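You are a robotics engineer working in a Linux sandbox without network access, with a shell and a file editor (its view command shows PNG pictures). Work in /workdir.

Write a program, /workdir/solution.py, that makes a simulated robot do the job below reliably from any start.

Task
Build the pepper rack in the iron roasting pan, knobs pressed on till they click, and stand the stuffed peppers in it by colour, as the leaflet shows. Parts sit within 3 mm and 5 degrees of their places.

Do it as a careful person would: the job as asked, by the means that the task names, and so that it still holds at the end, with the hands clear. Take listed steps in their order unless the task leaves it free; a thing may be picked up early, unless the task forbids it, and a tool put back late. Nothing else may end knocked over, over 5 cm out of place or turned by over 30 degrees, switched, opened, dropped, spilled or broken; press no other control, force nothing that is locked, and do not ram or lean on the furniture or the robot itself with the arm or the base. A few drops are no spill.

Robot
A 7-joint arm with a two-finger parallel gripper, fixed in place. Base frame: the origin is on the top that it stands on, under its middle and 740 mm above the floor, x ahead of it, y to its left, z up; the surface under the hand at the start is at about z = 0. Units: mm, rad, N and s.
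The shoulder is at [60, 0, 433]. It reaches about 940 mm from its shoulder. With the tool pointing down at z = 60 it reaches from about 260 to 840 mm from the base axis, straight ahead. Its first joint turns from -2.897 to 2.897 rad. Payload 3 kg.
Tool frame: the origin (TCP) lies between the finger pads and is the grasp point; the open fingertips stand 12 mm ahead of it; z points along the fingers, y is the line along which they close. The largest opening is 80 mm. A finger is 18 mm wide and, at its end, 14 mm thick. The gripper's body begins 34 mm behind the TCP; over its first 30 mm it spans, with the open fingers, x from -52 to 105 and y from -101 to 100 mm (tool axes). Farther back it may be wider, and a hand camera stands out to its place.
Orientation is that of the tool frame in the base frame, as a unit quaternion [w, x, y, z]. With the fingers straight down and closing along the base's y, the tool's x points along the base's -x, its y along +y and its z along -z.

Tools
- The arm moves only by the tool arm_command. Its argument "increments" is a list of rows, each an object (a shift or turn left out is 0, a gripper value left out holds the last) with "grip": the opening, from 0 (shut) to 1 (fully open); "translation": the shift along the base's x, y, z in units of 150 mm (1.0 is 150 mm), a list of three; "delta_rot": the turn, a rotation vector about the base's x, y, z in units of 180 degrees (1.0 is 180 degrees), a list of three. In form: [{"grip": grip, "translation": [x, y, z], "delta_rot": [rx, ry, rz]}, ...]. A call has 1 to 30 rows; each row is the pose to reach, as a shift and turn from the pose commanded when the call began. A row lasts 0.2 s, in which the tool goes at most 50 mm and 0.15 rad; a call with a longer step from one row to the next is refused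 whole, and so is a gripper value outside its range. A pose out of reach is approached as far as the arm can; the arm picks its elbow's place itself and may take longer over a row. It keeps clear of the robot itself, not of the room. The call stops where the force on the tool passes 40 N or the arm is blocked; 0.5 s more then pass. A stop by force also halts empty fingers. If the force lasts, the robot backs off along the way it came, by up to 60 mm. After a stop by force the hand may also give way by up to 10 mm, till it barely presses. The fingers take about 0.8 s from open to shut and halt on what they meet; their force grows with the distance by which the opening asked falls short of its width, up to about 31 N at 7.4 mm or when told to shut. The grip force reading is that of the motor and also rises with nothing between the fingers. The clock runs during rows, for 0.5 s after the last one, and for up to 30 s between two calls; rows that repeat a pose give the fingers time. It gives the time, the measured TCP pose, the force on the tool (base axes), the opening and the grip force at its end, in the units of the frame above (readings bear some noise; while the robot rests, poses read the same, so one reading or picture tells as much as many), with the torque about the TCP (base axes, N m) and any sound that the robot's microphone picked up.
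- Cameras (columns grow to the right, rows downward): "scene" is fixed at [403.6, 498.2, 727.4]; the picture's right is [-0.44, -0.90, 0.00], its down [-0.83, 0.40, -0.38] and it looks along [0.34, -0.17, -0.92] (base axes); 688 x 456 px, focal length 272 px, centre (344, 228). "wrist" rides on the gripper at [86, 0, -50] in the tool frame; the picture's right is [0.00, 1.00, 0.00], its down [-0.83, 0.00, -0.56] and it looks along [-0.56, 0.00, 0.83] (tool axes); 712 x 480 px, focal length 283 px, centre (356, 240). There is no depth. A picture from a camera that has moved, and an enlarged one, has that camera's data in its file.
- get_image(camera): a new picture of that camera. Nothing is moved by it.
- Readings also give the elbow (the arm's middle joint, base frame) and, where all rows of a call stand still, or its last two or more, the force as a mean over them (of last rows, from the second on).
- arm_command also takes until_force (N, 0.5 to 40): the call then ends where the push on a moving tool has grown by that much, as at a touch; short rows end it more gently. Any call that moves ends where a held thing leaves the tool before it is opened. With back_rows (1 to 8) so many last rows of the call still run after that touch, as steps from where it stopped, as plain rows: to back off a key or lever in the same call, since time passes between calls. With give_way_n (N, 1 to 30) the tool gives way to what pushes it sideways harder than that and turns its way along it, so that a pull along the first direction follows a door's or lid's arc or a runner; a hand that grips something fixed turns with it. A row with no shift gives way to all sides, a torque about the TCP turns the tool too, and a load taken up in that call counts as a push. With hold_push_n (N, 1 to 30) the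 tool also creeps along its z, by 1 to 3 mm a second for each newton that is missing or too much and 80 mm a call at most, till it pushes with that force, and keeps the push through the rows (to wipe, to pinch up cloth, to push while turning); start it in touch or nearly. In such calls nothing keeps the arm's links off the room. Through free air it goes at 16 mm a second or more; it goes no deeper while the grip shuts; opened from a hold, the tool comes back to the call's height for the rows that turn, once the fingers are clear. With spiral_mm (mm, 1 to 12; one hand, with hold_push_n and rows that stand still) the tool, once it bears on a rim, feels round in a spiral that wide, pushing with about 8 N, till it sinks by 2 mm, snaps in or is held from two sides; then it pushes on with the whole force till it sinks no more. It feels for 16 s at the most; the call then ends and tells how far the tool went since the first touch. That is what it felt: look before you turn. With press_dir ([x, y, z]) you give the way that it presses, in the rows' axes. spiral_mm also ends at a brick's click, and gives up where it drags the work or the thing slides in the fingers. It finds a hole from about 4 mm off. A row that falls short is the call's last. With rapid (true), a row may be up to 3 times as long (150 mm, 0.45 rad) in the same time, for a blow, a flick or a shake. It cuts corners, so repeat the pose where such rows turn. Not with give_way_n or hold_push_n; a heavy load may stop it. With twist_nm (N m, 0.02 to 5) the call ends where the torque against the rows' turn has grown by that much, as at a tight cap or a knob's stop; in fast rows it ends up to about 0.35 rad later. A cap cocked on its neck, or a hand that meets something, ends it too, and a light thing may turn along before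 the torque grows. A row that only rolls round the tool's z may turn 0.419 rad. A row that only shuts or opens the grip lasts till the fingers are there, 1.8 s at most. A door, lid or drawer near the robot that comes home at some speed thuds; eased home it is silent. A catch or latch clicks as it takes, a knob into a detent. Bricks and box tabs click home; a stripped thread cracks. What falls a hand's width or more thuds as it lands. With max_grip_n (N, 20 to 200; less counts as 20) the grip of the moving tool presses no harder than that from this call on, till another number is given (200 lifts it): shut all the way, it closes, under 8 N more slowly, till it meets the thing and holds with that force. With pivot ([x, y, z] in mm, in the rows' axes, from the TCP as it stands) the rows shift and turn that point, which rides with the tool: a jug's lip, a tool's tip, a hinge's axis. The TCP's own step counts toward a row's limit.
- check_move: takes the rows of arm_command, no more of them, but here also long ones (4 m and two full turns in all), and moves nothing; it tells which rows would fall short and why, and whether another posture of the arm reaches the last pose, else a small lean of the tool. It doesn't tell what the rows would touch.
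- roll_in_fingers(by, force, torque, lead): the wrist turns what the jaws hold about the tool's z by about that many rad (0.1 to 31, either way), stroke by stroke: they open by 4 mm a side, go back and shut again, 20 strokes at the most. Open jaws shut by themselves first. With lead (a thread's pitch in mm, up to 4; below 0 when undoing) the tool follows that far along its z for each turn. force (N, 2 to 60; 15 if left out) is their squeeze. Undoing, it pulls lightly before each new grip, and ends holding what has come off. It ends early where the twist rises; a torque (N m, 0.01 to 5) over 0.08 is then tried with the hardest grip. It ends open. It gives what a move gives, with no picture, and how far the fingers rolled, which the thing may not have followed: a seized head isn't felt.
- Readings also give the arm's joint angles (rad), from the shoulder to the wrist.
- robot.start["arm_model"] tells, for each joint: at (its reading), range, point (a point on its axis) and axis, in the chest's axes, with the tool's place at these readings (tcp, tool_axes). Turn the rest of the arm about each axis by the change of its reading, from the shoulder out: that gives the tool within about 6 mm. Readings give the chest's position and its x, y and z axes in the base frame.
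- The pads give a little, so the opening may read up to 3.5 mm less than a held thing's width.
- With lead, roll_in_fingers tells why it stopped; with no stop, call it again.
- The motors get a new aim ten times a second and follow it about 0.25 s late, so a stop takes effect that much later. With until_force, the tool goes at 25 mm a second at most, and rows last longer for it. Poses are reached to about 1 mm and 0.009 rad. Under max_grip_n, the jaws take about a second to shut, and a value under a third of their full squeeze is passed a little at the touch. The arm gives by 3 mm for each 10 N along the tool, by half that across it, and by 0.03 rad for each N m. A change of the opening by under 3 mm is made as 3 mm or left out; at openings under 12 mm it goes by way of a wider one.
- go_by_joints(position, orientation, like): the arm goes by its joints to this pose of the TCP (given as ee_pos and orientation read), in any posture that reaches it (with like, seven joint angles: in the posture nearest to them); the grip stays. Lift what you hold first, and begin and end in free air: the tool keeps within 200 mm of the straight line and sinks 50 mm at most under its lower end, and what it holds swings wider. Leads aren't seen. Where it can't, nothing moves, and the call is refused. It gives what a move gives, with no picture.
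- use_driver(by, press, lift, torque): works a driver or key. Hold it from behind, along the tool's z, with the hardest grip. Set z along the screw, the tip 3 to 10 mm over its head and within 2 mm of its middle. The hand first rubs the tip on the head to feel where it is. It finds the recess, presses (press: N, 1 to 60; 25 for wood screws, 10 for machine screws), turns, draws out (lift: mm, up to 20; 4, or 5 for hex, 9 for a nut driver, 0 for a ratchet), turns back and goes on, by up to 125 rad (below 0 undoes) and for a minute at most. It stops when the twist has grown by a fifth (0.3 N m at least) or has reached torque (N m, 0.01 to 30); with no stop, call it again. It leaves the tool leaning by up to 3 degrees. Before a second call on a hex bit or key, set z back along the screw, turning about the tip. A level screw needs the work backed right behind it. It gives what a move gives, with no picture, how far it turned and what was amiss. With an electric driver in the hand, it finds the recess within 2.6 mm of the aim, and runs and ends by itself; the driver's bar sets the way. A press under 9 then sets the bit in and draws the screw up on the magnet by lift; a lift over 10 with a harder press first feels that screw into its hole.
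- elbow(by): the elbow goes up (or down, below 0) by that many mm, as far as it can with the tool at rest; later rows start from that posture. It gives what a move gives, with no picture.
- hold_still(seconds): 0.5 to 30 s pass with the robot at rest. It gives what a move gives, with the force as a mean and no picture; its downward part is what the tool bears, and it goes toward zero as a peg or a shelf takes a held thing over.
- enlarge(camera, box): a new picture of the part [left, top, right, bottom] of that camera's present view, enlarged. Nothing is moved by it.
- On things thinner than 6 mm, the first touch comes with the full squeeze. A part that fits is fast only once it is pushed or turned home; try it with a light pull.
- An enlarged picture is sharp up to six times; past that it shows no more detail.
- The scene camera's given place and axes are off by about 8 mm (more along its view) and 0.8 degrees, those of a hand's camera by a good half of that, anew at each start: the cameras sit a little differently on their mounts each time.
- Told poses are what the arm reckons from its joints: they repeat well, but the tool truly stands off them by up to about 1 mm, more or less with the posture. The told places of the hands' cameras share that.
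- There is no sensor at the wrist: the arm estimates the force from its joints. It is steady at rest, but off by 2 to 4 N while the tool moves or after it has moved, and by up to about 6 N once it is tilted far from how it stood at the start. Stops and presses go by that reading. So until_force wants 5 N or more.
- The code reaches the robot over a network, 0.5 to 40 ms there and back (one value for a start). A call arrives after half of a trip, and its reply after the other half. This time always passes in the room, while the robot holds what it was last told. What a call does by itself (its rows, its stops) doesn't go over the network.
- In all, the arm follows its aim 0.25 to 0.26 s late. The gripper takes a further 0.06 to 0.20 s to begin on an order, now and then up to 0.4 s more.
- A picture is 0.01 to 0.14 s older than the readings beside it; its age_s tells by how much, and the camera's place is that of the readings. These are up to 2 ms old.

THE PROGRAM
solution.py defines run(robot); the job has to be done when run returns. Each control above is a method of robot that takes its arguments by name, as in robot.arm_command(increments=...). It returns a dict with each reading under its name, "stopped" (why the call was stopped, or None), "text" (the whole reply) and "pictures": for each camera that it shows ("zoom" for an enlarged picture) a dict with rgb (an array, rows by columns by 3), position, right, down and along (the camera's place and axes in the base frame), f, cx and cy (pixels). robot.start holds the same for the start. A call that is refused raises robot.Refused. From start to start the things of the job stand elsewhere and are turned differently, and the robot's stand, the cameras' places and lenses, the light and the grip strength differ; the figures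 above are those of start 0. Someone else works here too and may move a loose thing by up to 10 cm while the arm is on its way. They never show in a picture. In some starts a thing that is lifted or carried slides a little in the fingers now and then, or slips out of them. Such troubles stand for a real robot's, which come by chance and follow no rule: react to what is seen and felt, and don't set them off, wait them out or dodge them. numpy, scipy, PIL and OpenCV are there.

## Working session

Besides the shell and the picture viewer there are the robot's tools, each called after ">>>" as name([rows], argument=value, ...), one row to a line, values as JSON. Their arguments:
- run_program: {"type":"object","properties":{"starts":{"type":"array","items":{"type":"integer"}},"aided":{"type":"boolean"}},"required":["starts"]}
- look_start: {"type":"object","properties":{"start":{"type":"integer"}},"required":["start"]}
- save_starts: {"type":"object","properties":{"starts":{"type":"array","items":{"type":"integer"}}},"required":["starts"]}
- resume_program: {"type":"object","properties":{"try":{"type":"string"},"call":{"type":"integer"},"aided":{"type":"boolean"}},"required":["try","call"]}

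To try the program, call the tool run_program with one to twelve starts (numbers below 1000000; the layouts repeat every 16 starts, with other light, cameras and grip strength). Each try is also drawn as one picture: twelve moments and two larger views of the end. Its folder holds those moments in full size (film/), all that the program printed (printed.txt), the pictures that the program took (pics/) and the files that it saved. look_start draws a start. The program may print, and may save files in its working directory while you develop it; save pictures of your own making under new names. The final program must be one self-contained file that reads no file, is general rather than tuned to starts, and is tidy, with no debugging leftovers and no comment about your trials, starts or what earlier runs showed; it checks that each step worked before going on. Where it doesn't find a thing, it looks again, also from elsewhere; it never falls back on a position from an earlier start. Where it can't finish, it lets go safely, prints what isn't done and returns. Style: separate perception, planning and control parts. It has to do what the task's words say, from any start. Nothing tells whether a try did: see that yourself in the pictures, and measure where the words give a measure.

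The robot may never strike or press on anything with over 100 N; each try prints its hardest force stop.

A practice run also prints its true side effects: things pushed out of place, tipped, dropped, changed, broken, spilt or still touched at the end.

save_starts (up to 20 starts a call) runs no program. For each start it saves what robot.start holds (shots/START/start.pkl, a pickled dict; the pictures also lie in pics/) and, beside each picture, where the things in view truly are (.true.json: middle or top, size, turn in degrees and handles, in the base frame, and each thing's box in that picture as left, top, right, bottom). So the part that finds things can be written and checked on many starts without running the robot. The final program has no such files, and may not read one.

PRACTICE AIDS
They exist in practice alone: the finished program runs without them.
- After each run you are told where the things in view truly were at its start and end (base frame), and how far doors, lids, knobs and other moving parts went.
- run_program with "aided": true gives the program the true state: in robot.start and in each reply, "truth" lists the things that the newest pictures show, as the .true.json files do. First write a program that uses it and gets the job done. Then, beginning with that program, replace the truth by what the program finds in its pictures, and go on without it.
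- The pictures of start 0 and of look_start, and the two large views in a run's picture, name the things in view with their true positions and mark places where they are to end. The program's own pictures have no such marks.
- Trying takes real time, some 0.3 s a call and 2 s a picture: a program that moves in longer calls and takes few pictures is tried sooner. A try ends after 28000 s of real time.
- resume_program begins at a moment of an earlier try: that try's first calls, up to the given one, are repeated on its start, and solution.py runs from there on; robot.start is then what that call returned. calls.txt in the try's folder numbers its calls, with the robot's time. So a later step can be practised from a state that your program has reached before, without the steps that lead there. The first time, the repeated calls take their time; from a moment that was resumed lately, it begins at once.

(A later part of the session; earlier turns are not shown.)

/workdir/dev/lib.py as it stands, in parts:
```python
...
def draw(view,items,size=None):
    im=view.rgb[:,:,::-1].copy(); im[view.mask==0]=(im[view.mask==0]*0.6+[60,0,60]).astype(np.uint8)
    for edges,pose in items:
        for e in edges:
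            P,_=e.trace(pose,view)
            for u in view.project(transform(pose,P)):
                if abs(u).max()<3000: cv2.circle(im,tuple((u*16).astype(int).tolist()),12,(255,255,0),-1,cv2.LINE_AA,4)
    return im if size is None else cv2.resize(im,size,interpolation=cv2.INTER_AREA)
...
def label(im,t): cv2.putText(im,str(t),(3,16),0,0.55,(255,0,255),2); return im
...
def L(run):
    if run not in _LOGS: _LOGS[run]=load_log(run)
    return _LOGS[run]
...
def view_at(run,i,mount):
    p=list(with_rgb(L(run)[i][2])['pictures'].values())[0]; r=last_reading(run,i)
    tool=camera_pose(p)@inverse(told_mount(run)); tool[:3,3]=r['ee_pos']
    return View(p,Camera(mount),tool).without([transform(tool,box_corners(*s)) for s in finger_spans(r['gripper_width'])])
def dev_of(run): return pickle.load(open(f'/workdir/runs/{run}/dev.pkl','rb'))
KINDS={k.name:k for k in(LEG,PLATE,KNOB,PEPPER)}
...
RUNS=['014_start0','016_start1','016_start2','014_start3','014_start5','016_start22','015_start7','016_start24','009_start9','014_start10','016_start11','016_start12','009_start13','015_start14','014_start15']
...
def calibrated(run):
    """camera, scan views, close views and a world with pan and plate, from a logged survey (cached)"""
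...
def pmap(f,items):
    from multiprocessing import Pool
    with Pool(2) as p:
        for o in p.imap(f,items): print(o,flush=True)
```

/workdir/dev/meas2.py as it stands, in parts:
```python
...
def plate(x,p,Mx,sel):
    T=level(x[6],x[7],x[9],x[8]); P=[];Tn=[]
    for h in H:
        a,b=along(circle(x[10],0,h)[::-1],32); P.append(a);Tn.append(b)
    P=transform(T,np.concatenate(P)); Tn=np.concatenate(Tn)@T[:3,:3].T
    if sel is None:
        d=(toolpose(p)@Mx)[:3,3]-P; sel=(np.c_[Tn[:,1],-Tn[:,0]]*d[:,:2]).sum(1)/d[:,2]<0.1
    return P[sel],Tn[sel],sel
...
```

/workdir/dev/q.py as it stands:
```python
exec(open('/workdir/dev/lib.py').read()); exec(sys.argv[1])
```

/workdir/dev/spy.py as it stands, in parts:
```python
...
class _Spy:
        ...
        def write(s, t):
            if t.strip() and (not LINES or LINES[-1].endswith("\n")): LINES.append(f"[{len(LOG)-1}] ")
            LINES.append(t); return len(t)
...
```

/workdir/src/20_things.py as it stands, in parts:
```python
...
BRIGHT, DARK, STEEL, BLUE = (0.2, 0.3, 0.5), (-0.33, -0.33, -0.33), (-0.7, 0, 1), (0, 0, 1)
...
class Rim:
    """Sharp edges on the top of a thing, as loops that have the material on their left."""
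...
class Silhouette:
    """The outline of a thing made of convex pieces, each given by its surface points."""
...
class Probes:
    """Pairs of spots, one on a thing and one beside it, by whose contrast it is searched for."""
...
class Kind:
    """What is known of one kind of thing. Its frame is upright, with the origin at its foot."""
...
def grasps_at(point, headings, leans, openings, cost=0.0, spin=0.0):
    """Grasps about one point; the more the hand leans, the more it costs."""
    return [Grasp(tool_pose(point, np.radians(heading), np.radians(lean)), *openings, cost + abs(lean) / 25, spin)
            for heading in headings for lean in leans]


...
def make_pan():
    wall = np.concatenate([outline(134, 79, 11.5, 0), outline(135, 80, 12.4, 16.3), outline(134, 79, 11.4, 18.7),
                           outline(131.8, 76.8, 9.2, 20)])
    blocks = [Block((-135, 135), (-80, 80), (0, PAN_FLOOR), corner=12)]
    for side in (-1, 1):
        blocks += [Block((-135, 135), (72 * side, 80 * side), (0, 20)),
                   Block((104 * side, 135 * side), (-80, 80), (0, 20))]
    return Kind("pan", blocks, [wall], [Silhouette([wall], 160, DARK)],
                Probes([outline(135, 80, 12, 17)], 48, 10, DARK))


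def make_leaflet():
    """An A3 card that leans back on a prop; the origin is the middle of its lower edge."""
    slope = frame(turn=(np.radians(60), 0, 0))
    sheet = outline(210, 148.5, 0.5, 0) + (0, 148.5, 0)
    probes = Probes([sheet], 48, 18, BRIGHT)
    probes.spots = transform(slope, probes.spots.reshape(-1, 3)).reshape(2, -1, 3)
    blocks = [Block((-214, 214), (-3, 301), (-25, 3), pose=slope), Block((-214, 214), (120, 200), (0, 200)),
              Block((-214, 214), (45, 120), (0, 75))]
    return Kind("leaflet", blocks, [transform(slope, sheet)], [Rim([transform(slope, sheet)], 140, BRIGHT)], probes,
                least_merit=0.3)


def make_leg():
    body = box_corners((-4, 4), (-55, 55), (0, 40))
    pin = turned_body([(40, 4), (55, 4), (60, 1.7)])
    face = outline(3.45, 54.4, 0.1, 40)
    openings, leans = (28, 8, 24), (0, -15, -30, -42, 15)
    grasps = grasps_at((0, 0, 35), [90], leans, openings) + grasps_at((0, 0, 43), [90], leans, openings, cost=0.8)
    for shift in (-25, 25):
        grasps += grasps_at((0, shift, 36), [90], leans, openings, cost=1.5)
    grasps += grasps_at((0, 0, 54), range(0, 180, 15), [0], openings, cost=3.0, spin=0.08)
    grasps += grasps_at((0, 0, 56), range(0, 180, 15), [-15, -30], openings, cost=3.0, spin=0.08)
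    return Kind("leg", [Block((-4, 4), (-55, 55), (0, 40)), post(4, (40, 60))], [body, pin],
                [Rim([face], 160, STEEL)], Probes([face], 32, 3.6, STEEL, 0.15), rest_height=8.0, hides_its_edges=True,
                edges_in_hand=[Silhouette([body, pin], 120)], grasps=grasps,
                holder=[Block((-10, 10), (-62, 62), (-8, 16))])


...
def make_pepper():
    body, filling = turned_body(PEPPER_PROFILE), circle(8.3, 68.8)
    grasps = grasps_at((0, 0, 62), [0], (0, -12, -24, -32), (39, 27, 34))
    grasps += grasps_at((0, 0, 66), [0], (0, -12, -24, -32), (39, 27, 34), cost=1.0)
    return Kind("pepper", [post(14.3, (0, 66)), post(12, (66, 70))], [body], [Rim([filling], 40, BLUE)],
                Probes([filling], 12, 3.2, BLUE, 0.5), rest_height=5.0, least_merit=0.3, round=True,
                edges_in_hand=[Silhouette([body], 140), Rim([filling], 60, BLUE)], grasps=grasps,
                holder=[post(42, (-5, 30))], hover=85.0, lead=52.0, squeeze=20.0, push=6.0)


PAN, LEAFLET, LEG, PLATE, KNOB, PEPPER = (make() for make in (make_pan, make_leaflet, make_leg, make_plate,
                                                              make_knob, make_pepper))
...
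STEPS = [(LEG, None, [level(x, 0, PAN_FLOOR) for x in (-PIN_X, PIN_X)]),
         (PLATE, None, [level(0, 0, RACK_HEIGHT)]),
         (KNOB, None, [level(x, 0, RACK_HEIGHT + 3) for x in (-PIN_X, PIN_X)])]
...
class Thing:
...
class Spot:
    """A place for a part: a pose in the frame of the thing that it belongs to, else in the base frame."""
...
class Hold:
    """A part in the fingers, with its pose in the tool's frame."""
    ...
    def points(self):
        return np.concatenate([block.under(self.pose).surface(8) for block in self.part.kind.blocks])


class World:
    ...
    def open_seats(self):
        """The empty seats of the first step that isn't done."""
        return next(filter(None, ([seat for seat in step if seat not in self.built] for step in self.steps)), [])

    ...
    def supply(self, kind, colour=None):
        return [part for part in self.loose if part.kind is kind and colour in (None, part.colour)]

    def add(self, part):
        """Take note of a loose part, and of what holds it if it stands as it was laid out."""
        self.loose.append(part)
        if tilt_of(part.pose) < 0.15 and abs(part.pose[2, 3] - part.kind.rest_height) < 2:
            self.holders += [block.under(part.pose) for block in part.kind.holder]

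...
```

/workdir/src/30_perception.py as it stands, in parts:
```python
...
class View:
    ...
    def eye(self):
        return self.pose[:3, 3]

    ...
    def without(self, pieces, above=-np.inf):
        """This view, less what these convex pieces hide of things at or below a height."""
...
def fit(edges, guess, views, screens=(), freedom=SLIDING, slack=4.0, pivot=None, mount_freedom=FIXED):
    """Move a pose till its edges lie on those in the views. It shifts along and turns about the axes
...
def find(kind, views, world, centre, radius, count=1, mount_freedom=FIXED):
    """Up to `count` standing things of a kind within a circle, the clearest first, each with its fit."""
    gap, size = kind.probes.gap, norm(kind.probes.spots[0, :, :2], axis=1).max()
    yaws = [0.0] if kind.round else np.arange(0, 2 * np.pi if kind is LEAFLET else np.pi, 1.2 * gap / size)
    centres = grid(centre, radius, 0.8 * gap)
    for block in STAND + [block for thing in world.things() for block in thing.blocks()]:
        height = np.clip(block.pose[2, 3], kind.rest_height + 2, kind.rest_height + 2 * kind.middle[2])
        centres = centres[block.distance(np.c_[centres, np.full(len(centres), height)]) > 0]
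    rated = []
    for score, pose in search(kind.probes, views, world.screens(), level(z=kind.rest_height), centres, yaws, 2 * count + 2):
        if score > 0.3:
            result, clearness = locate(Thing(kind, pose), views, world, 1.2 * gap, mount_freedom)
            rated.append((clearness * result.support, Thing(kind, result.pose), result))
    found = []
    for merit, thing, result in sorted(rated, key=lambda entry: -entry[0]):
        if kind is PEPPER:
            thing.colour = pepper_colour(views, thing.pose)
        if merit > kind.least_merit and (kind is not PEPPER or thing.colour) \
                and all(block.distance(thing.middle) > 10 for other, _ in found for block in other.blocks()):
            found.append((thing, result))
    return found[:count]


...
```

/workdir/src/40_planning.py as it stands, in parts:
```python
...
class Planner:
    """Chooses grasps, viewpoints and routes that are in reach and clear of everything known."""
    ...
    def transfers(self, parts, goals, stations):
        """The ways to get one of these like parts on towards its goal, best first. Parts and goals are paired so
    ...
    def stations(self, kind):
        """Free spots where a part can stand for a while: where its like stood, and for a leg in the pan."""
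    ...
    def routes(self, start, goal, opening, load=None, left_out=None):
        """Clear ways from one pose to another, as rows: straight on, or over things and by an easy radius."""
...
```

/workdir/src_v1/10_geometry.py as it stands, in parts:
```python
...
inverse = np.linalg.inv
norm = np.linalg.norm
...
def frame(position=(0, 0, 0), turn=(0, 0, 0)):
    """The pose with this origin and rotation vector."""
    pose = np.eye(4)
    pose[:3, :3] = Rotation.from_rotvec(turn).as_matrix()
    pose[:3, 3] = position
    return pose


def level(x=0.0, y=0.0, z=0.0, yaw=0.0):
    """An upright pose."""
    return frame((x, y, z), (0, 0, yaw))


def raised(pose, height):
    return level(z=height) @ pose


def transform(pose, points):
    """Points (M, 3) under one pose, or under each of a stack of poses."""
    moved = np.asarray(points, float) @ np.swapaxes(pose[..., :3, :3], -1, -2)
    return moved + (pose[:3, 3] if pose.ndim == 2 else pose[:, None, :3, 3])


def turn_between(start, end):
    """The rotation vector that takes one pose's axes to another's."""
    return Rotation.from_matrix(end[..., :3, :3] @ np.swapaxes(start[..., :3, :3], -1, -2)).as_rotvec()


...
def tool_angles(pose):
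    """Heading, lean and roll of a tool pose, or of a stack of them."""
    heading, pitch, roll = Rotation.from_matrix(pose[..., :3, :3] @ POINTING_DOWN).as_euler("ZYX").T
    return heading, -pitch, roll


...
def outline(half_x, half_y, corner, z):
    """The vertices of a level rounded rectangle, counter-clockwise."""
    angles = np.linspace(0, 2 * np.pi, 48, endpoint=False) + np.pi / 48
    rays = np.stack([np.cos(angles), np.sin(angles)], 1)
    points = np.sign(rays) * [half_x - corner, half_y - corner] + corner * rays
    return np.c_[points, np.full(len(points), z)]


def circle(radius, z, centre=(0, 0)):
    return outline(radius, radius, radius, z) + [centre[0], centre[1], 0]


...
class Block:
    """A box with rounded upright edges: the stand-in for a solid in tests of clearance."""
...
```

```bash
cd /workdir && python - <<'EOF'
import re
p='src/20_things.py'; s=open(p).read()
old=s[s.index('def make_leaflet():'):s.index('def make_leg():')]
new='''def make_leaflet():
    """An A3 card that leans back on a prop; the origin is the middle of its lower edge. The wall is
    behind it, askew by up to ten degrees."""
    slope = frame(turn=(np.radians(60), 0, 0))
    sheet = outline(210, 148.5, 0.5, 0) + (0, 152.5, 0)
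    probes = Probes([sheet], 48, 18, BRIGHT)
    probes.spots = transform(slope, probes.spots.reshape(-1, 3)).reshape(2, -1, 3)
    blocks = [Block((-214, 214), (0, 305), (-25, 3), pose=slope), Block((-214, 214), (120, 200), (0, 200)),
              Block((-214, 214), (45, 120), (0, 75))]
    blocks += [Block((0, 900 * side), (0, 600), (0, 900), pose=level(y=185, yaw=-side * np.radians(10)))
               for side in (-1, 1)]
    return Kind("leaflet", blocks, [transform(slope, sheet)], [Rim([transform(slope, sheet)], 140, BRIGHT)], probes,
                least_merit=0.3)


'''
s=s.replace(old,new)
s=s.replace("Probes([outline(135, 80, 12, 17)], 48, 10, DARK))","Probes([outline(135, 80, 12, 17)], 48, 10, DARK), least_merit=0.3)")
open(p,'w').write(s)
p='src/30_perception.py'; s=open(p).read()
s=s.replace('''    yaws = [0.0] if kind.round else np.arange(0, 2 * np.pi if kind is LEAFLET else np.pi, 1.2 * gap / size)
''','''    # Half a turn is enough: the other half looks the same, or has the leaflet facing away from the robot.
    yaws = [0.0] if kind.round else np.arctan2(centre[1], centre[0]) - np.arange(0, np.pi, 1.2 * gap / size)
''')
open(p,'w').write(s)
EOF
cat > dev/t9.py <<'EOF'
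exec(open('/workdir/dev/lib.py').read())
def world_of(run):
    f=f'/workdir/dev/world_{run}.pkl'
    cam,vs,cs,w=calibrated(run); plate=w.loose[0]
    if not os.path.exists(f):
        (w.leaflet,_),=find(LEAFLET,vs,w,w.pan.middle,320); out=[]
        for kind,n,c,rad in ((LEG,2,plate.middle,260),(KNOB,2,plate.middle,260),(PEPPER,11,w.pan.middle,520)):
            for p,r in find(kind,vs+(cs if kind is not PEPPER else []),w,c,rad,n): w.add(p); out.append((kind.name,p.pose,p.colour))
        pickle.dump((w.leaflet.pose,out),open(f,'wb'))
        return w
    lf,out=pickle.load(open(f,'rb')); w.leaflet=Thing(LEAFLET,lf)
    for n,p,c in out: w.add(Thing(KINDS[n],p,c))
    return w
def one(run):
    w=world_of(run); pl=Planner(L(run)[0][2],w); out=[''.join(str(len(w.supply(k,c))) for k,c,_ in STEPS)]; t0=time.time(); n=0
    while w.open_seats() and n<22:
        n+=1; seats=w.open_seats(); kind=seats[0].kind; parts=w.supply(kind,seats[0].colour)
        def ok(t):
            load=Hold(t.part,t.grasp,inverse(t.pick)@t.part.pose).points()
            return next(pl.routes(raised(t.pick,kind.hover),raised(t.place,kind.hover),t.grasp.width,load,t.part),None) is not None
        t=next(filter(ok,islice(pl.transfers(parts,seats,pl.stations(kind)),20)),None) if parts else None
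        if t is None:
            out.append(f'{kind.name} NONE'); w.built[seats[0]]=Thing(kind,seats[0].pose); continue
        w.vacated.append(Spot(kind,t.part.pose)); t.part.pose=t.spot.pose
        if t.spot in seats: w.loose.remove(t.part); w.built[t.spot]=t.part
        out.append(('' if t.spot in seats else 'S')+f'{t.cost:.0f}')
    return f'{run} {time.time()-t0:.0f}s '+' '.join(out)
if __name__=='__main__': pmap(one,sys.argv[1:] or RUNS)
EOF
OMP_NUM_THREADS=1 python dev/t9.py 2>&1 | cut -c1-220 | tail -20
```

```text
014_start0 10s 212631 4 3 1 2 2 0 0 0 1 1 2 pepper NONE 2 pepper NONE pepper NONE pepper NONE
016_start1 29s 212344 5 3 4 2 1 3 3 3 5 5 2 3 4 3 3 pepper NONE
016_start2 13s 211344 6 3 1 2 knob NONE 2 1 0 3 3 1 2 4 2 2 2
014_start3 15s 212344 6 3 1 2 0 2 1 0 3 3 1 2 5 3 2 2
014_start5 14s 212344 5 3 4 2 1 3 3 3 5 5 2 3 5 4 3 3
016_start22 15s 212344 4 3 0 1 1 0 3 0 1 6 1 2 2 4 2 2
015_start7 15s 212344 5 3 4 2 1 2 2 2 4 4 2 2 5 3 3 2
016_start24 15s 212344 4 3 1 5 2 0 0 3 1 6 1 2 3 2 4 2
009_start9 14s 212542 4 3 1 2 1 1 0 0 1 7 1 2 3 2 pepper NONE pepper NONE
014_start10 13s 012344 leg NONE leg NONE 1 2 0 4 3 1 2 4 4 4 4 3 5 2
016_start11 15s 212344 3 S6 5 1 2 1 2 2 0 3 3 2 2 6 4 2 2
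016_start12 15s 212344 5 2 1 1 0 2 2 1 3 3 1 2 3 3 2 2
009_start13 10s 212531 3 3 0 1 2 0 0 0 1 1 2 pepper NONE 2 pepper NONE pepper NONE pepper NONE
015_start14 14s 212344 5 3 4 2 1 3 3 3 5 5 2 3 5 4 3 3
014_start15 14s 212344 7 3 3 2 1 3 2 2 4 4 2 3 5 3 3 2
```

```bash
cd /workdir && python dev/q.py "
exec(open('dev/t9.py').read().split('if __name__')[0].split('\n',1)[1])
run='014_start10'; cam,vs,cs,w=calibrated(run); plate=w.loose[0]
print(truth_at(run,0,'leg'),xyt(plate.pose))
LEG.least_merit=0.05
for views in (cs,vs,vs+cs):
    print([(xyt(t.pose).tolist(),round(r.support,2),round(locate(t,views,w)[1],2)) for t,r in find(LEG,views,w,plate.middle,260,2)])
w=world_of('016_start1'); print([(p.colour[0],transform(inverse(w.leaflet.pose),p.middle)[:2].round().tolist()) for p in w.supply(PEPPER)])
print([transform(inverse(w.leaflet.pose),s.pose[:3,3])[:2].round().tolist() for s in w.steps[5]])
del LEAFLET.blocks[3:]; print(one('016_start1'))
" | cut -c1-400
```

```text
[('rack leg', [611.0, -273.0, 38.0, -46.0, 0.0]), ('rack leg', [659.0, -323.0, 38.0, -46.0, 0.0])] [ 791.4 -242.9   22.   134.3]
[([659.7, -322.6, 8.0, -45.7], np.float64(0.97), np.float64(0.87)), ([611.1, -272.8, 8.0, -45.6], np.float64(1.0), np.float64(0.8))]
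[([607.9, -271.5, 8.0, -44.5], np.float64(0.72), np.float64(0.8)), ([654.9, -320.3, 8.0, -44.8], np.float64(0.79), np.float64(0.62))]
[([611.0, -272.8, 8.0, -45.6], np.float64(0.65), np.float64(0.7)), ([659.6, -322.5, 8.0, -45.7], np.float64(0.71), np.float64(0.57))]
[('g', [-281.0, -185.0]), ('r', [-207.0, -84.0]), ('r', [-336.0, -176.0]), ('r', [-161.0, -148.0]), ('g', [-170.0, -203.0]), ('g', [-216.0, -139.0]), ('y', [-225.0, -194.0]), ('r', [-272.0, -130.0]), ('g', [-318.0, -66.0]), ('y', [-152.0, -93.0]), ('y', [-327.0, -121.0])]
[[115.0, -174.0], [98.0, -260.0], [-32.0, -144.0], [-49.0, -231.0]]
016_start1 30s 212344 5 3 4 2 1 3 3 3 5 5 2 3 4 3 3 pepper NONE
```

```bash
cd /workdir && python dev/q.py "
exec(open('dev/t9.py').read().split('if __name__')[0].split('\n',1)[1])
run='016_start1'; w=world_of(run); pl=Planner(L(run)[0][2],w)
for step in w.steps[:5]:
    for s in step:
        p=w.supply(s.kind,s.colour)[0]; w.loose.remove(p); p.pose=s.pose; w.built[s]=p
for p in w.supply(PEPPER): print('pick',xyt(p.pose),pl.picks(p,p.pose)[1].round(1))
for s in w.steps[5]: print('place',xyt(s.pose),pl.places(p,s.pose)[1].round(1))
print(xyt(w.pan.pose))
" | cut -c1-400
```

```text
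pick [514.2  31.4   5.    0. ] [0. 0. 0. 0. 0. 0. 0. 0.]
pick [514.2 189.4   5.    0. ] [0. 0. 0. 0. 0. 0. 0. 0.]
pick [435.2  31.5   5.    0. ] [0.  0.  0.3 0.5 0.  0.  0.1 0.3]
pick [514.3 110.6   5.    0. ] [0.  0.  0.  0.1 0.  0.  0.  0. ]
place [ 253.  -178.1    5.    43.1] [inf 3.3 2.3 2.  inf 3.  1.4 1.1]
place [ 192.9 -113.8    5.    43.1] [inf inf inf inf inf inf inf inf]
place [362.6 -75.7   5.   43.1] [3.  2.  2.1 2.1 2.7 1.7 1.3 1.3]
place [302.5 -11.4   5.   43.1] [inf inf 3.2 4.3 inf inf 2.4 1.8]
[277.7 -94.7   0.   43.1]
```

```bash
cd /workdir && python dev/q.py "
exec(open('dev/t9.py').read().split('if __name')[0].split('\n',1)[1])
run='016_start1'; w=world_of(run); pl=Planner(L(run)[0][2],w)
for step in w.steps[:5]:
    for s in step:
        p=w.supply(s.kind,s.colour)[0]; w.loose.remove(p); p.pose=s.pose; w.built[s]=p
s=w.steps[5][1]; ob=w.obstacles()
az=np.arctan2(s.pose[1,3],s.pose[0,3]-60)
hs=np.arange(-90,91,15); print(hs)
for lean in (-24,-32,-40,-48):
    P=tool_pose(s.pose[:3,3]+(0,0,66),az+np.radians(hs),np.radians(lean)); hand=transform(P,pl.hand)
    fingers = np.concatenate([Block(*span).surface(7) for span in finger_spans(34)])
    print(lean,'fing',clearance(transform(P,fingers),ob).round(),'hand',clearance(hand,ob).round(),'\n   strain',pl.strain(P,ob).round(1),pl.strain(raised(P,85),ob).round(1))
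" | cut -c1-400
```

```text
[-90 -75 -60 -45 -30 -15   0  15  30  45  60  75  90]
-24 fing [-7. -8. -5. -4.  2.  4.  3.  1.  1. -1. -1. -0. -1.] hand [-8. -8. -2.  5. 10. 11. 14. 12. 15. 16. 10.  0. -8.] 
   strain [0.6 0.6 0.6 0.7 0.8 1.2 1.4 1.2 0.8 0.7 0.6 0.6 0.6] [inf inf inf inf inf inf inf inf inf inf inf inf inf]
-32 fing [-9. -8. -5. -3.  1.  4.  3.  1.  1. -0. -0. -0. -1.] hand [-13. -12.  -2.   0.   0.   6.   9.   7.   7.   9.   9.   3. -11.] 
   strain [0.7 0.6 0.6 0.6 0.6 0.7 0.7 0.7 0.6 0.6 0.6 0.6 0.7] [inf inf inf inf inf inf inf inf inf inf inf inf inf]
-40 fing [-11.  -8.  -5.  -0.   1.   4.   2.  -1.   1.  -0.   1.  -1.  -1.] hand [-18. -16.  -2.  -4.  -2.   2.   3.   3.   3.   3.   3.   1. -10.] 
   strain [0.5 0.4 0.3 0.2 0.1 0.1 0.  0.1 0.1 0.2 0.3 0.4 0.5] [inf inf 1.5 1.2 1.  0.9 0.8 0.9 1.  1.2 1.5 inf inf]
-48 fing [-13.  -9.  -5.  -2.   1.   4.   0.  -4.  -0.  -1.  -0.  -1.  -2.] hand [-24. -16.  -8. -10. -10.  -2.  -2.  -2.  -2.  -1.  -0.  -2. -13.] 
   strain [0.2 0.  0.  0.  0.  0.  0.  0.  0.  0.  0.  0.  0.2] [inf 1.3 0.9 0.6 0.3 0.2 0.1 0.2 0.3 0.6 0.9 1.3 inf]
```

```bash
cd /workdir && python - <<'EOF'
p='src/20_things.py'; s=open(p).read()
s=s.replace('''(39, 27, 34), cost=1.0)
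''','''(39, 27, 34), cost=1.0)
    grasps += grasps_at((0, 0, 70), [0], (-36, -41), (39, 27, 34), cost=2.5)
''')
open(p,'w').write(s)
EOF
OMP_NUM_THREADS=1 python dev/t9.py 016_start1 015_start7 2>&1 | cut -c1-220 | tail; python dev/q.py "
run='016_start2'; cam,vs,cs,w=calibrated(run)
best=[]
for yaw in np.arange(0,6.28,.52):
    T=level(48,-307,16,yaw)@frame(turn=(0,np.radians(100),0))@level(z=-16)
    r=fit(KNOB.edges,T,cs+vs,w.screens(),(20,20,10,.4,.4,.4),8,level(48,-307,16))
    best.append((r.support,transform(r.pose,KNOB.middle),r.pose[:3,2],np.degrees(tilt_of(r.pose)),r.doubt))
for b in sorted(best,key=lambda b:-b[0])[:4]: print(b)
print(xyt(w.loose[0].pose))
" | cut -c1-200
```

```text
016_start1 21s 212344 5 3 4 2 1 3 3 3 5 5 2 3 7 4 3 3
015_start7 22s 212344 5 3 4 2 1 2 2 2 4 4 2 2 5 3 3 2
(np.float64(0.6460396039603961), array([  41.96, -306.97,   18.47]), array([-0.85, -0.45, -0.27]), np.float64(105.74780424868871), np.float64(0.3377938966988496))
(np.float64(0.5401301518438177), array([  47.69, -305.69,   15.25]), array([-0.74,  0.67,  0.03]), np.float64(88.33022981591745), np.float64(0.4313459020267627))
(np.float64(0.5386313465783664), array([  41.29, -305.7 ,   15.9 ]), array([ 0.8 ,  0.57, -0.19]), np.float64(100.82549902300528), np.float64(0.3295876721311591))
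(np.float64(0.513978494623656), array([  47.29, -305.75,   14.73]), array([-0.72,  0.69,  0.04]), np.float64(87.63294917049346), np.float64(0.42663157047795264))
[ 238.4 -294.7   22.    42. ]
```

```bash
cd /workdir && cat > dev/b7.py <<'EOF'
exec(open('/workdir/dev/lib.py').read())
def samples(name):
    out=[]
    for d in sorted(glob.glob('/workdir/runs/01[4-9]*/dev.pkl')+glob.glob('/workdir/runs/0[2-9]*/dev.pkl')):
        run=d.split('/')[-2]; last=-99
        for e in dev_of(run):
            if e[1]!=name: continue
            if e[0]-last>16: out.append((run,e[0],e[2],e[3]))
            last=e[0]
    return out
def change(tool,a,b):
    pivot = level(*tool[:3, 3], tool_angles(tool)[0]); ch = inverse(pivot) @ b @ inverse(a) @ pivot
    return np.r_[ch[:3,3],np.degrees(turn_between(np.eye(4), ch))]
if __name__=='__main__':
    ims=[]; seen=set()
    for run,i,h,m in samples('leg'):
        v=view_at(run,i,m); v.mask[:]=1; g=inverse(h); key=(round(g[2,3]/4),round(np.degrees(tool_angles(g)[1])/8),round(np.degrees(tool_angles(g)[0])/30)%6)
        if key in seen: continue
        seen.add(key); ims.append(label(draw(v,[(LEG.edges_in_hand,v.carrier@h)],(475,320)),f'{run} {i} z{g[2,3]:.0f} {np.degrees(tool_angles(g)[:2]).round()}'))
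    print(len(samples('leg')),len(ims)); sheet(ims[:12],4)
EOF
python dev/b7.py | tail -3
```

```text
32 10
```

View /workdir/m0.png

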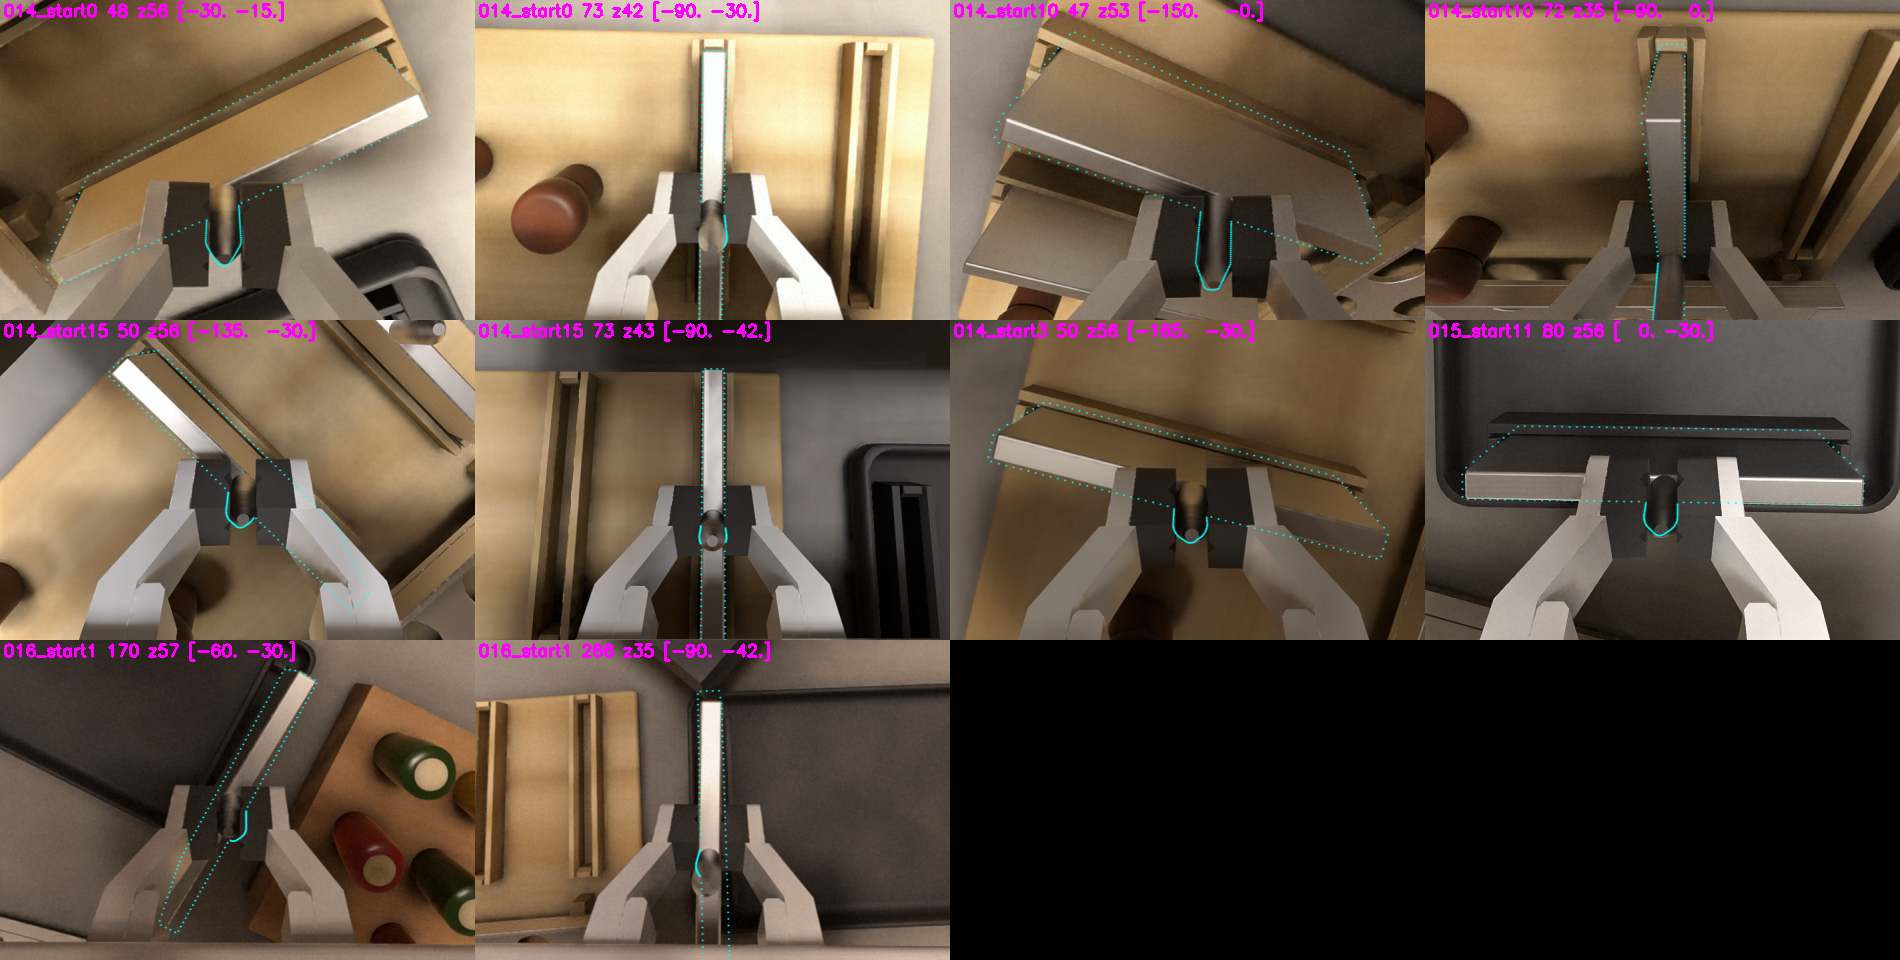

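```bash
cd /workdir && cat > dev/b8.py <<'EOF'
exec(open('/workdir/dev/b7.py').read().split("if __name__")[0])
class Ends(Rim):
    def __init__(s,n):
        xs=np.linspace(-2.8,2.8,n); s.cue=None; s.sunk=False
        s.points=np.array([(x,y*54.8,39.8) for y in(-1,1) for x in xs]); s.tangents=np.array([(-y,0,0) for y in(-1,1) for x in xs],float)
body,pin=LEG.pieces
V={'old':[Silhouette([body,pin],120)],
   'ends':[Silhouette([body,pin],60),Ends(14)],
   'ends+pin':[Silhouette([body,pin],50),Ends(14),Silhouette([pin],24)],
   'ends+tip':[Silhouette([body,pin],50),Ends(14),Rim([circle(1.7,60)],16,None)],
   'all':[Silhouette([body,pin],50),Ends(14),Rim([circle(1.7,60)],14,None),Silhouette([pin],20)]}
S=[s for s in samples('leg') if s[0] not in('016_start1','015_start1','014_start1')]
def one(a):
    name,fr=a; rng=np.random.default_rng(0); res={}
    for run,i,h,m in S:
        if run[:3]<='016' and run not in ('015_start11',): 
            try: m=calibrated(run)[0].mount
            except Exception: pass
        v=view_at(run,i,m); tool=v.carrier; true=tool@h; g=inverse(h); spin=0.08*(g[2,3]>50)
        piv=level(*tool[:3,3],tool_angles(tool)[0])
        for k in range(3):
            d=frame(rng.normal(size=3)*(2,0,2),rng.normal(size=3)*(0,0.04*(spin==0),spin*.6)) if k else np.eye(4)
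            r=fit(V[name],piv@d@inverse(piv)@true,[v.without([])],(),(fr[0],0.7,fr[0],0.01,fr[1],spin),4.0,piv)
            e=transform(r.pose,[(0,-55,0),(0,55,0)])-transform(true,[(0,-55,0),(0,55,0)])
            res.setdefault((spin>0,k>0),[]).append((np.abs(norm(e[:,:2],axis=1)).max(),np.abs(e[:,2]).max(),r.support))
    return f'{name:9}{fr} '+' | '.join(f'{"pin" if k[0] else "flat"}{"*" if k[1] else ""} '+str(np.percentile(np.array(x)[:,:2],[50,90],axis=0).T.ravel().round(1))+' %.2f'%np.median(np.array(x)[:,2]) for k,x in sorted(res.items()))
if __name__=='__main__':
    for run in set(s[0] for s in S):
        try: calibrated(run)
        except Exception as e: print(run,e)
    pmap(one,[(n,f) for n in V for f in ((3,0.08),(1,0.02))])
EOF
OMP_NUM_THREADS=1 python dev/b8.py 2>&1 | cut -c1-220 | tail -20
```

```text
old      (3, 0.08) flat [ 6.7  9.1 22.  30.8] 0.95 | flat* [ 6.8 10.  20.8 30.1] 0.91 | pin [1.5 4.  1.4 6.1] 0.82 | pin* [1.6 5.2 2.  7.1] 0.80
old      (1, 0.02) flat [ 7.5  9.  22.4 30. ] 0.91 | flat* [ 6.6 10.4 21.3 32.7] 0.89 | pin [1.5 3.7 1.4 5.3] 0.82 | pin* [1.7 5.1 2.  6.2] 0.80
ends     (3, 0.08) flat [ 7.1  9.8 21.9 30.1] 0.94 | flat* [ 6.  10.1 21.4 29.9] 0.94 | pin [1.3 3.5 1.3 2.6] 0.87 | pin* [2.2 5.3 2.5 7.3] 0.85
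ends     (1, 0.02) flat [ 5.4  9.3 21.  34. ] 0.95 | flat* [ 6.1  9.1 20.5 31.8] 0.93 | pin [1.2 3.5 1.2 2.6] 0.87 | pin* [1.9 5.3 2.3 6.1] 0.83
ends+pin (3, 0.08) flat [2.6 4.9 5.7 8.4] 0.84 | flat* [ 3.1 11.9  7.  14.5] 0.77 | pin [1.4 3.3 1.3 4.8] 0.85 | pin* [1.9 5.5 2.  5.2] 0.82
ends+pin (1, 0.02) flat [1.5 3.1 2.9 6.5] 0.77 | flat* [ 2.7  8.2  6.  10. ] 0.77 | pin [1.3 3.3 1.3 4. ] 0.85 | pin* [1.8 5.6 1.4 5.3] 0.81
ends+tip (3, 0.08) flat [ 3.3  6.   8.3 12.1] 0.79 | flat* [ 3.5 10.   7.8 16.8] 0.73 | pin [1.4 3.6 1.1 5.6] 0.83 | pin* [1.9 5.5 1.6 5.2] 0.82
ends+tip (1, 0.02) flat [ 2.5  6.   4.8 10.9] 0.74 | flat* [ 3.6  9.7  7.  15.5] 0.75 | pin [1.4 3.5 1.1 4.5] 0.85 | pin* [1.8 5.5 1.5 5. ] 0.82
all      (3, 0.08) flat [1.6 5.4 2.2 9.1] 0.75 | flat* [ 2.8 10.   6.6 17.2] 0.75 | pin [1.4 2.9 1.4 4.3] 0.81 | pin* [1.7 5.9 1.6 5.6] 0.77
all      (1, 0.02) flat [1.4 4.9 1.7 8.5] 0.73 | flat* [ 2.5  9.2  4.6 15.5] 0.74 | pin [1.4 3.2 1.1 4. ] 0.81 | pin* [1.7 5.5 1.6 4.9] 0.80
```

```bash
cd /workdir && python - <<'EOF'
s=open('dev/b8.py').read()
a=s.index("V={"); b=s.index("S=[s for")
s=s[:a]+'''def ends(y,z=40):
    e=Ends(12); e.points[:,1]=np.sign(e.points[:,1])*y; e.points[:,2]=z; return e
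V={'face':[Rim([outline(3.45,54.4,.1,40)],60,None),ends(54.4)],
   'faceS':[Rim([outline(3.45,54.4,.1,40)],60,STEEL),ends(54.4)],
   'face+tip':[Rim([outline(3.45,54.4,.1,40)],60,None),ends(54.4),Rim([circle(1.7,60)],16,None)],
   'face+pin':[Rim([outline(3.45,54.4,.1,40)],60,None),ends(54.4),Silhouette([pin],24)]}
'''+s[b:]
s=s.replace("(fr[0],0.7,fr[0],0.01,fr[1],spin)","(fr[0],0.7,fr[2],fr[3],fr[1],spin)").replace("((3,0.08),(1,0.02))","((3,0.08,3,0.01),(2,0,0,0),(2,0,2,0))")
open('dev/b8.py','w').write(s)
EOF
OMP_NUM_THREADS=1 python dev/b8.py 2>&1 | cut -c1-220 | tail -20
```

```text
face     (3, 0.08, 3, 0.01) flat [ 8.5 10.8 22.4 27.5] 0.99 | flat* [ 8.7 10.9 22.4 27.7] 0.98 | pin [2.1 5.  3.1 6.1] 0.93 | pin* [ 4.3 17.7  4.6 15.4] 0.91
face     (2, 0, 0, 0) flat [0.5 1.5 0.  0. ] 0.74 | flat* [1.2 3.4 3.5 5. ] 0.76 | pin [0.8 1.2 0.  0. ] 0.93 | pin* [1.2 5.9 1.4 3.6] 0.76
face     (2, 0, 2, 0) flat [ 1.1  3.2  5.2 14.4] 0.79 | flat* [ 1.3  3.7  5.9 11.7] 0.80 | pin [1.1 2.6 1.9 4.1] 0.93 | pin* [1.3 6.  2.6 4.2] 0.93
faceS    (3, 0.08, 3, 0.01) flat [ 8.7 10.9 21.4 24.8] 0.98 | flat* [ 8.7 10.8 21.4 24.6] 0.98 | pin [ 1.8 13.7  4.7 10. ] 0.89 | pin* [ 2.9 18.4  4.5 12.5] 0.85
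faceS    (2, 0, 0, 0) flat [0.5 1.5 0.  0. ] 0.74 | flat* [1.2 3.4 3.5 5. ] 0.74 | pin [0.9 1.3 0.  0. ] 0.87 | pin* [1.2 5.6 1.4 3.6] 0.76
faceS    (2, 0, 2, 0) flat [1.1 2.3 3.9 6.1] 0.81 | flat* [1.5 3.4 5.6 7.7] 0.80 | pin [1.1 1.9 1.8 4.1] 0.89 | pin* [1.4 6.6 2.2 4.3] 0.86
face+tip (3, 0.08, 3, 0.01) flat [ 6.2  7.9 17.3 22.7] 0.81 | flat* [ 6.6  9.6 17.5 23.5] 0.82 | pin [1.5 3.3 2.2 4.5] 0.92 | pin* [2.3 7.9 3.3 6. ] 0.89
face+tip (2, 0, 0, 0) flat [0.5 0.8 0.  0. ] 0.73 | flat* [1.2 3.8 3.5 5. ] 0.68 | pin [0.7 1.1 0.  0. ] 0.88 | pin* [1.2 6.1 1.4 3.6] 0.71
face+tip (2, 0, 2, 0) flat [0.5 2.4 0.9 2.8] 0.73 | flat* [1.3 3.9 4.6 7.9] 0.68 | pin [0.7 2.4 0.3 1.6] 0.91 | pin* [0.8 5.8 0.4 3.2] 0.89
face+pin (3, 0.08, 3, 0.01) flat [ 4.2  7.   7.4 18.8] 0.85 | flat* [ 5.7  8.8 13.3 21.8] 0.83 | pin [1.5 3.2 1.4 4.6] 0.92 | pin* [2.5 6.2 1.9 5.9] 0.88
face+pin (2, 0, 0, 0) flat [0.5 1.5 0.  0. ] 0.73 | flat* [1.2 3.9 3.5 5. ] 0.70 | pin [0.7 1.1 0.  0. ] 0.91 | pin* [1.3 6.1 1.4 3.6] 0.72
face+pin (2, 0, 2, 0) flat [0.5 1.3 0.6 3.6] 0.74 | flat* [1.2 3.  4.9 9.5] 0.70 | pin [0.7 2.5 0.4 1.7] 0.90 | pin* [0.9 6.7 0.8 3.1] 0.87
```

```bash
cd /workdir && sed -i 's/(fr\[0\],0.7,fr\[2\],fr\[3\],fr\[1\],spin)/(fr[0],0.7,fr[2],fr[3],fr[1],max(spin,0.02))/; s/((3,0.08,3,0.01),(2,0,0,0),(2,0,2,0))/((3,0.08,3,0.01),(1.5,0.02,1.5,0.005),(2,0,2,0))/' dev/b8.py && OMP_NUM_THREADS=1 python dev/b8.py 2>&1 | cut -c1-220 | tail -20
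```

```text
face     (3, 0.08, 3, 0.01) flat [ 8.6 10.4 21.7 26.2] 1.00 | flat* [ 8.4 10.4 21.6 25.4] 1.00 | pin [2.1 5.  3.1 6.1] 0.93 | pin* [ 4.3 17.7  4.6 15.4] 0.91
face     (1.5, 0.02, 1.5, 0.005) flat [ 8.3 10.3 21.2 26. ] 1.00 | flat* [ 7.7 10.3 21.2 25.5] 1.00 | pin [1.6 4.8 2.4 4.6] 0.94 | pin* [1.7 7.1 3.1 4.4] 0.93
face     (2, 0, 2, 0) flat [ 1.3  3.2  3.8 16.5] 0.87 | flat* [ 1.6  3.9  5.5 16.1] 0.86 | pin [1.1 2.6 1.9 4.1] 0.93 | pin* [1.3 6.  2.6 4.2] 0.93
faceS    (3, 0.08, 3, 0.01) flat [ 8.5 10.5 21.2 25.3] 0.98 | flat* [ 8.6 10.4 21.2 24.3] 0.98 | pin [ 1.8 13.7  4.7 10. ] 0.89 | pin* [ 2.9 18.4  4.5 12.5] 0.85
faceS    (1.5, 0.02, 1.5, 0.005) flat [ 8.3 10.1 20.8 24.2] 0.98 | flat* [ 8.2 10.1 20.7 23.9] 0.96 | pin [1.5 5.3 3.4 5. ] 0.89 | pin* [ 3.3 14.2  3.7  9.3] 0.83
faceS    (2, 0, 2, 0) flat [1.2 2.1 3.3 4.9] 0.88 | flat* [1.5 3.4 4.3 7.5] 0.87 | pin [1.1 1.9 1.8 4.1] 0.89 | pin* [1.4 6.6 2.2 4.3] 0.86
face+tip (3, 0.08, 3, 0.01) flat [ 6.3  7.7 18.6 20.4] 0.79 | flat* [ 6.7  9.1 18.8 24.4] 0.81 | pin [1.5 3.3 2.2 4.5] 0.92 | pin* [2.3 7.9 3.3 6. ] 0.89
face+tip (1.5, 0.02, 1.5, 0.005) flat [ 6.2  8.2 17.5 20.5] 0.79 | flat* [ 6.5 10.3 18.3 24.2] 0.80 | pin [1.1 3.2 0.9 3.1] 0.92 | pin* [1.6 7.5 2.  4.3] 0.90
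face+tip (2, 0, 2, 0) flat [0.8 2.5 0.5 3. ] 0.80 | flat* [1.6 3.4 4.7 7.2] 0.77 | pin [0.7 2.4 0.3 1.6] 0.91 | pin* [0.8 5.8 0.4 3.2] 0.89
face+pin (3, 0.08, 3, 0.01) flat [ 2.3  7.2  5.3 19.1] 0.86 | flat* [ 7.  11.  16.7 22.7] 0.82 | pin [1.5 3.2 1.4 4.6] 0.92 | pin* [2.5 6.2 1.9 5.9] 0.88
face+pin (1.5, 0.02, 1.5, 0.005) flat [ 1.8  7.   5.3 18.6] 0.86 | flat* [ 5.1  8.6  9.7 22.4] 0.84 | pin [1.3 2.6 1.1 2.4] 0.91 | pin* [2.3 7.5 1.7 4.9] 0.90
face+pin (2, 0, 2, 0) flat [0.8 1.7 0.5 3.8] 0.83 | flat* [1.5 3.2 5.6 9.6] 0.77 | pin [0.7 2.5 0.4 1.7] 0.90 | pin* [0.9 6.7 0.8 3.1] 0.87
```

```bash
cd /workdir && python dev/q.py "
exec(open('dev/b8.py').read().split('def one')[0])
ims=[]
for run,i,h,m in [s for s in S if inverse(s[2])[2,3]<50][:9:3]:
    m=calibrated(run)[0].mount; v=view_at(run,i,m); tool=v.carrier; true=tool@h; piv=level(*tool[:3,3],tool_angles(tool)[0])
    r=fit(V['face'],true,[v],(),(3,.7,3,.01,.08,.02),4,piv); print(run,i,change(tool,true,r.pose),r.support,truth_at(run,i,'leg'),true[:3,3], np.degrees(tool_angles(tool)))
    for T in (true,r.pose):
        ims.append(cv2.resize(draw(v,[(V['face'],T)])[:,276:436],None,fx=2,fy=2,interpolation=cv2.INTER_CUBIC))
sheet(ims,6)
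" | cut -c1-300
```

```text
014_start0 73 [ -3.95  -0.66   7.67   0.03 -13.12  -0.44] 1.0 [('rack leg', [624.0, 232.0, 35.0, -136.0, 0.0]), ('rack leg', [312.0, -22.0, 38.0, -135.0, 0.0])] [312.28 -21.61   8.  ] [-44.11 -29.92   0.23]
014_start3 75 [ -7.57   0.37   3.61   0.1  -20.11  -0.41] 0.9782608695652174 [('rack leg', [136.0, -172.0, 38.0, -135.0, 0.0]), ('rack leg', [453.0, -159.0, 35.0, -45.0, 0.0])] [ 136.16 -172.04    8.  ] [-44.98 -41.91  -0.14]
015_start11 103 [ -7.6   -0.01   3.23  -0.07 -19.52   0.22] 1.0 [('rack leg', [236.0, -25.0, 38.0, -90.0, 0.0]), ('rack leg', [193.0, 174.0, 35.0, 14.0, 0.0])] [236.08 -24.68   8.  ] [  0.12 -42.1   -0.04]
```

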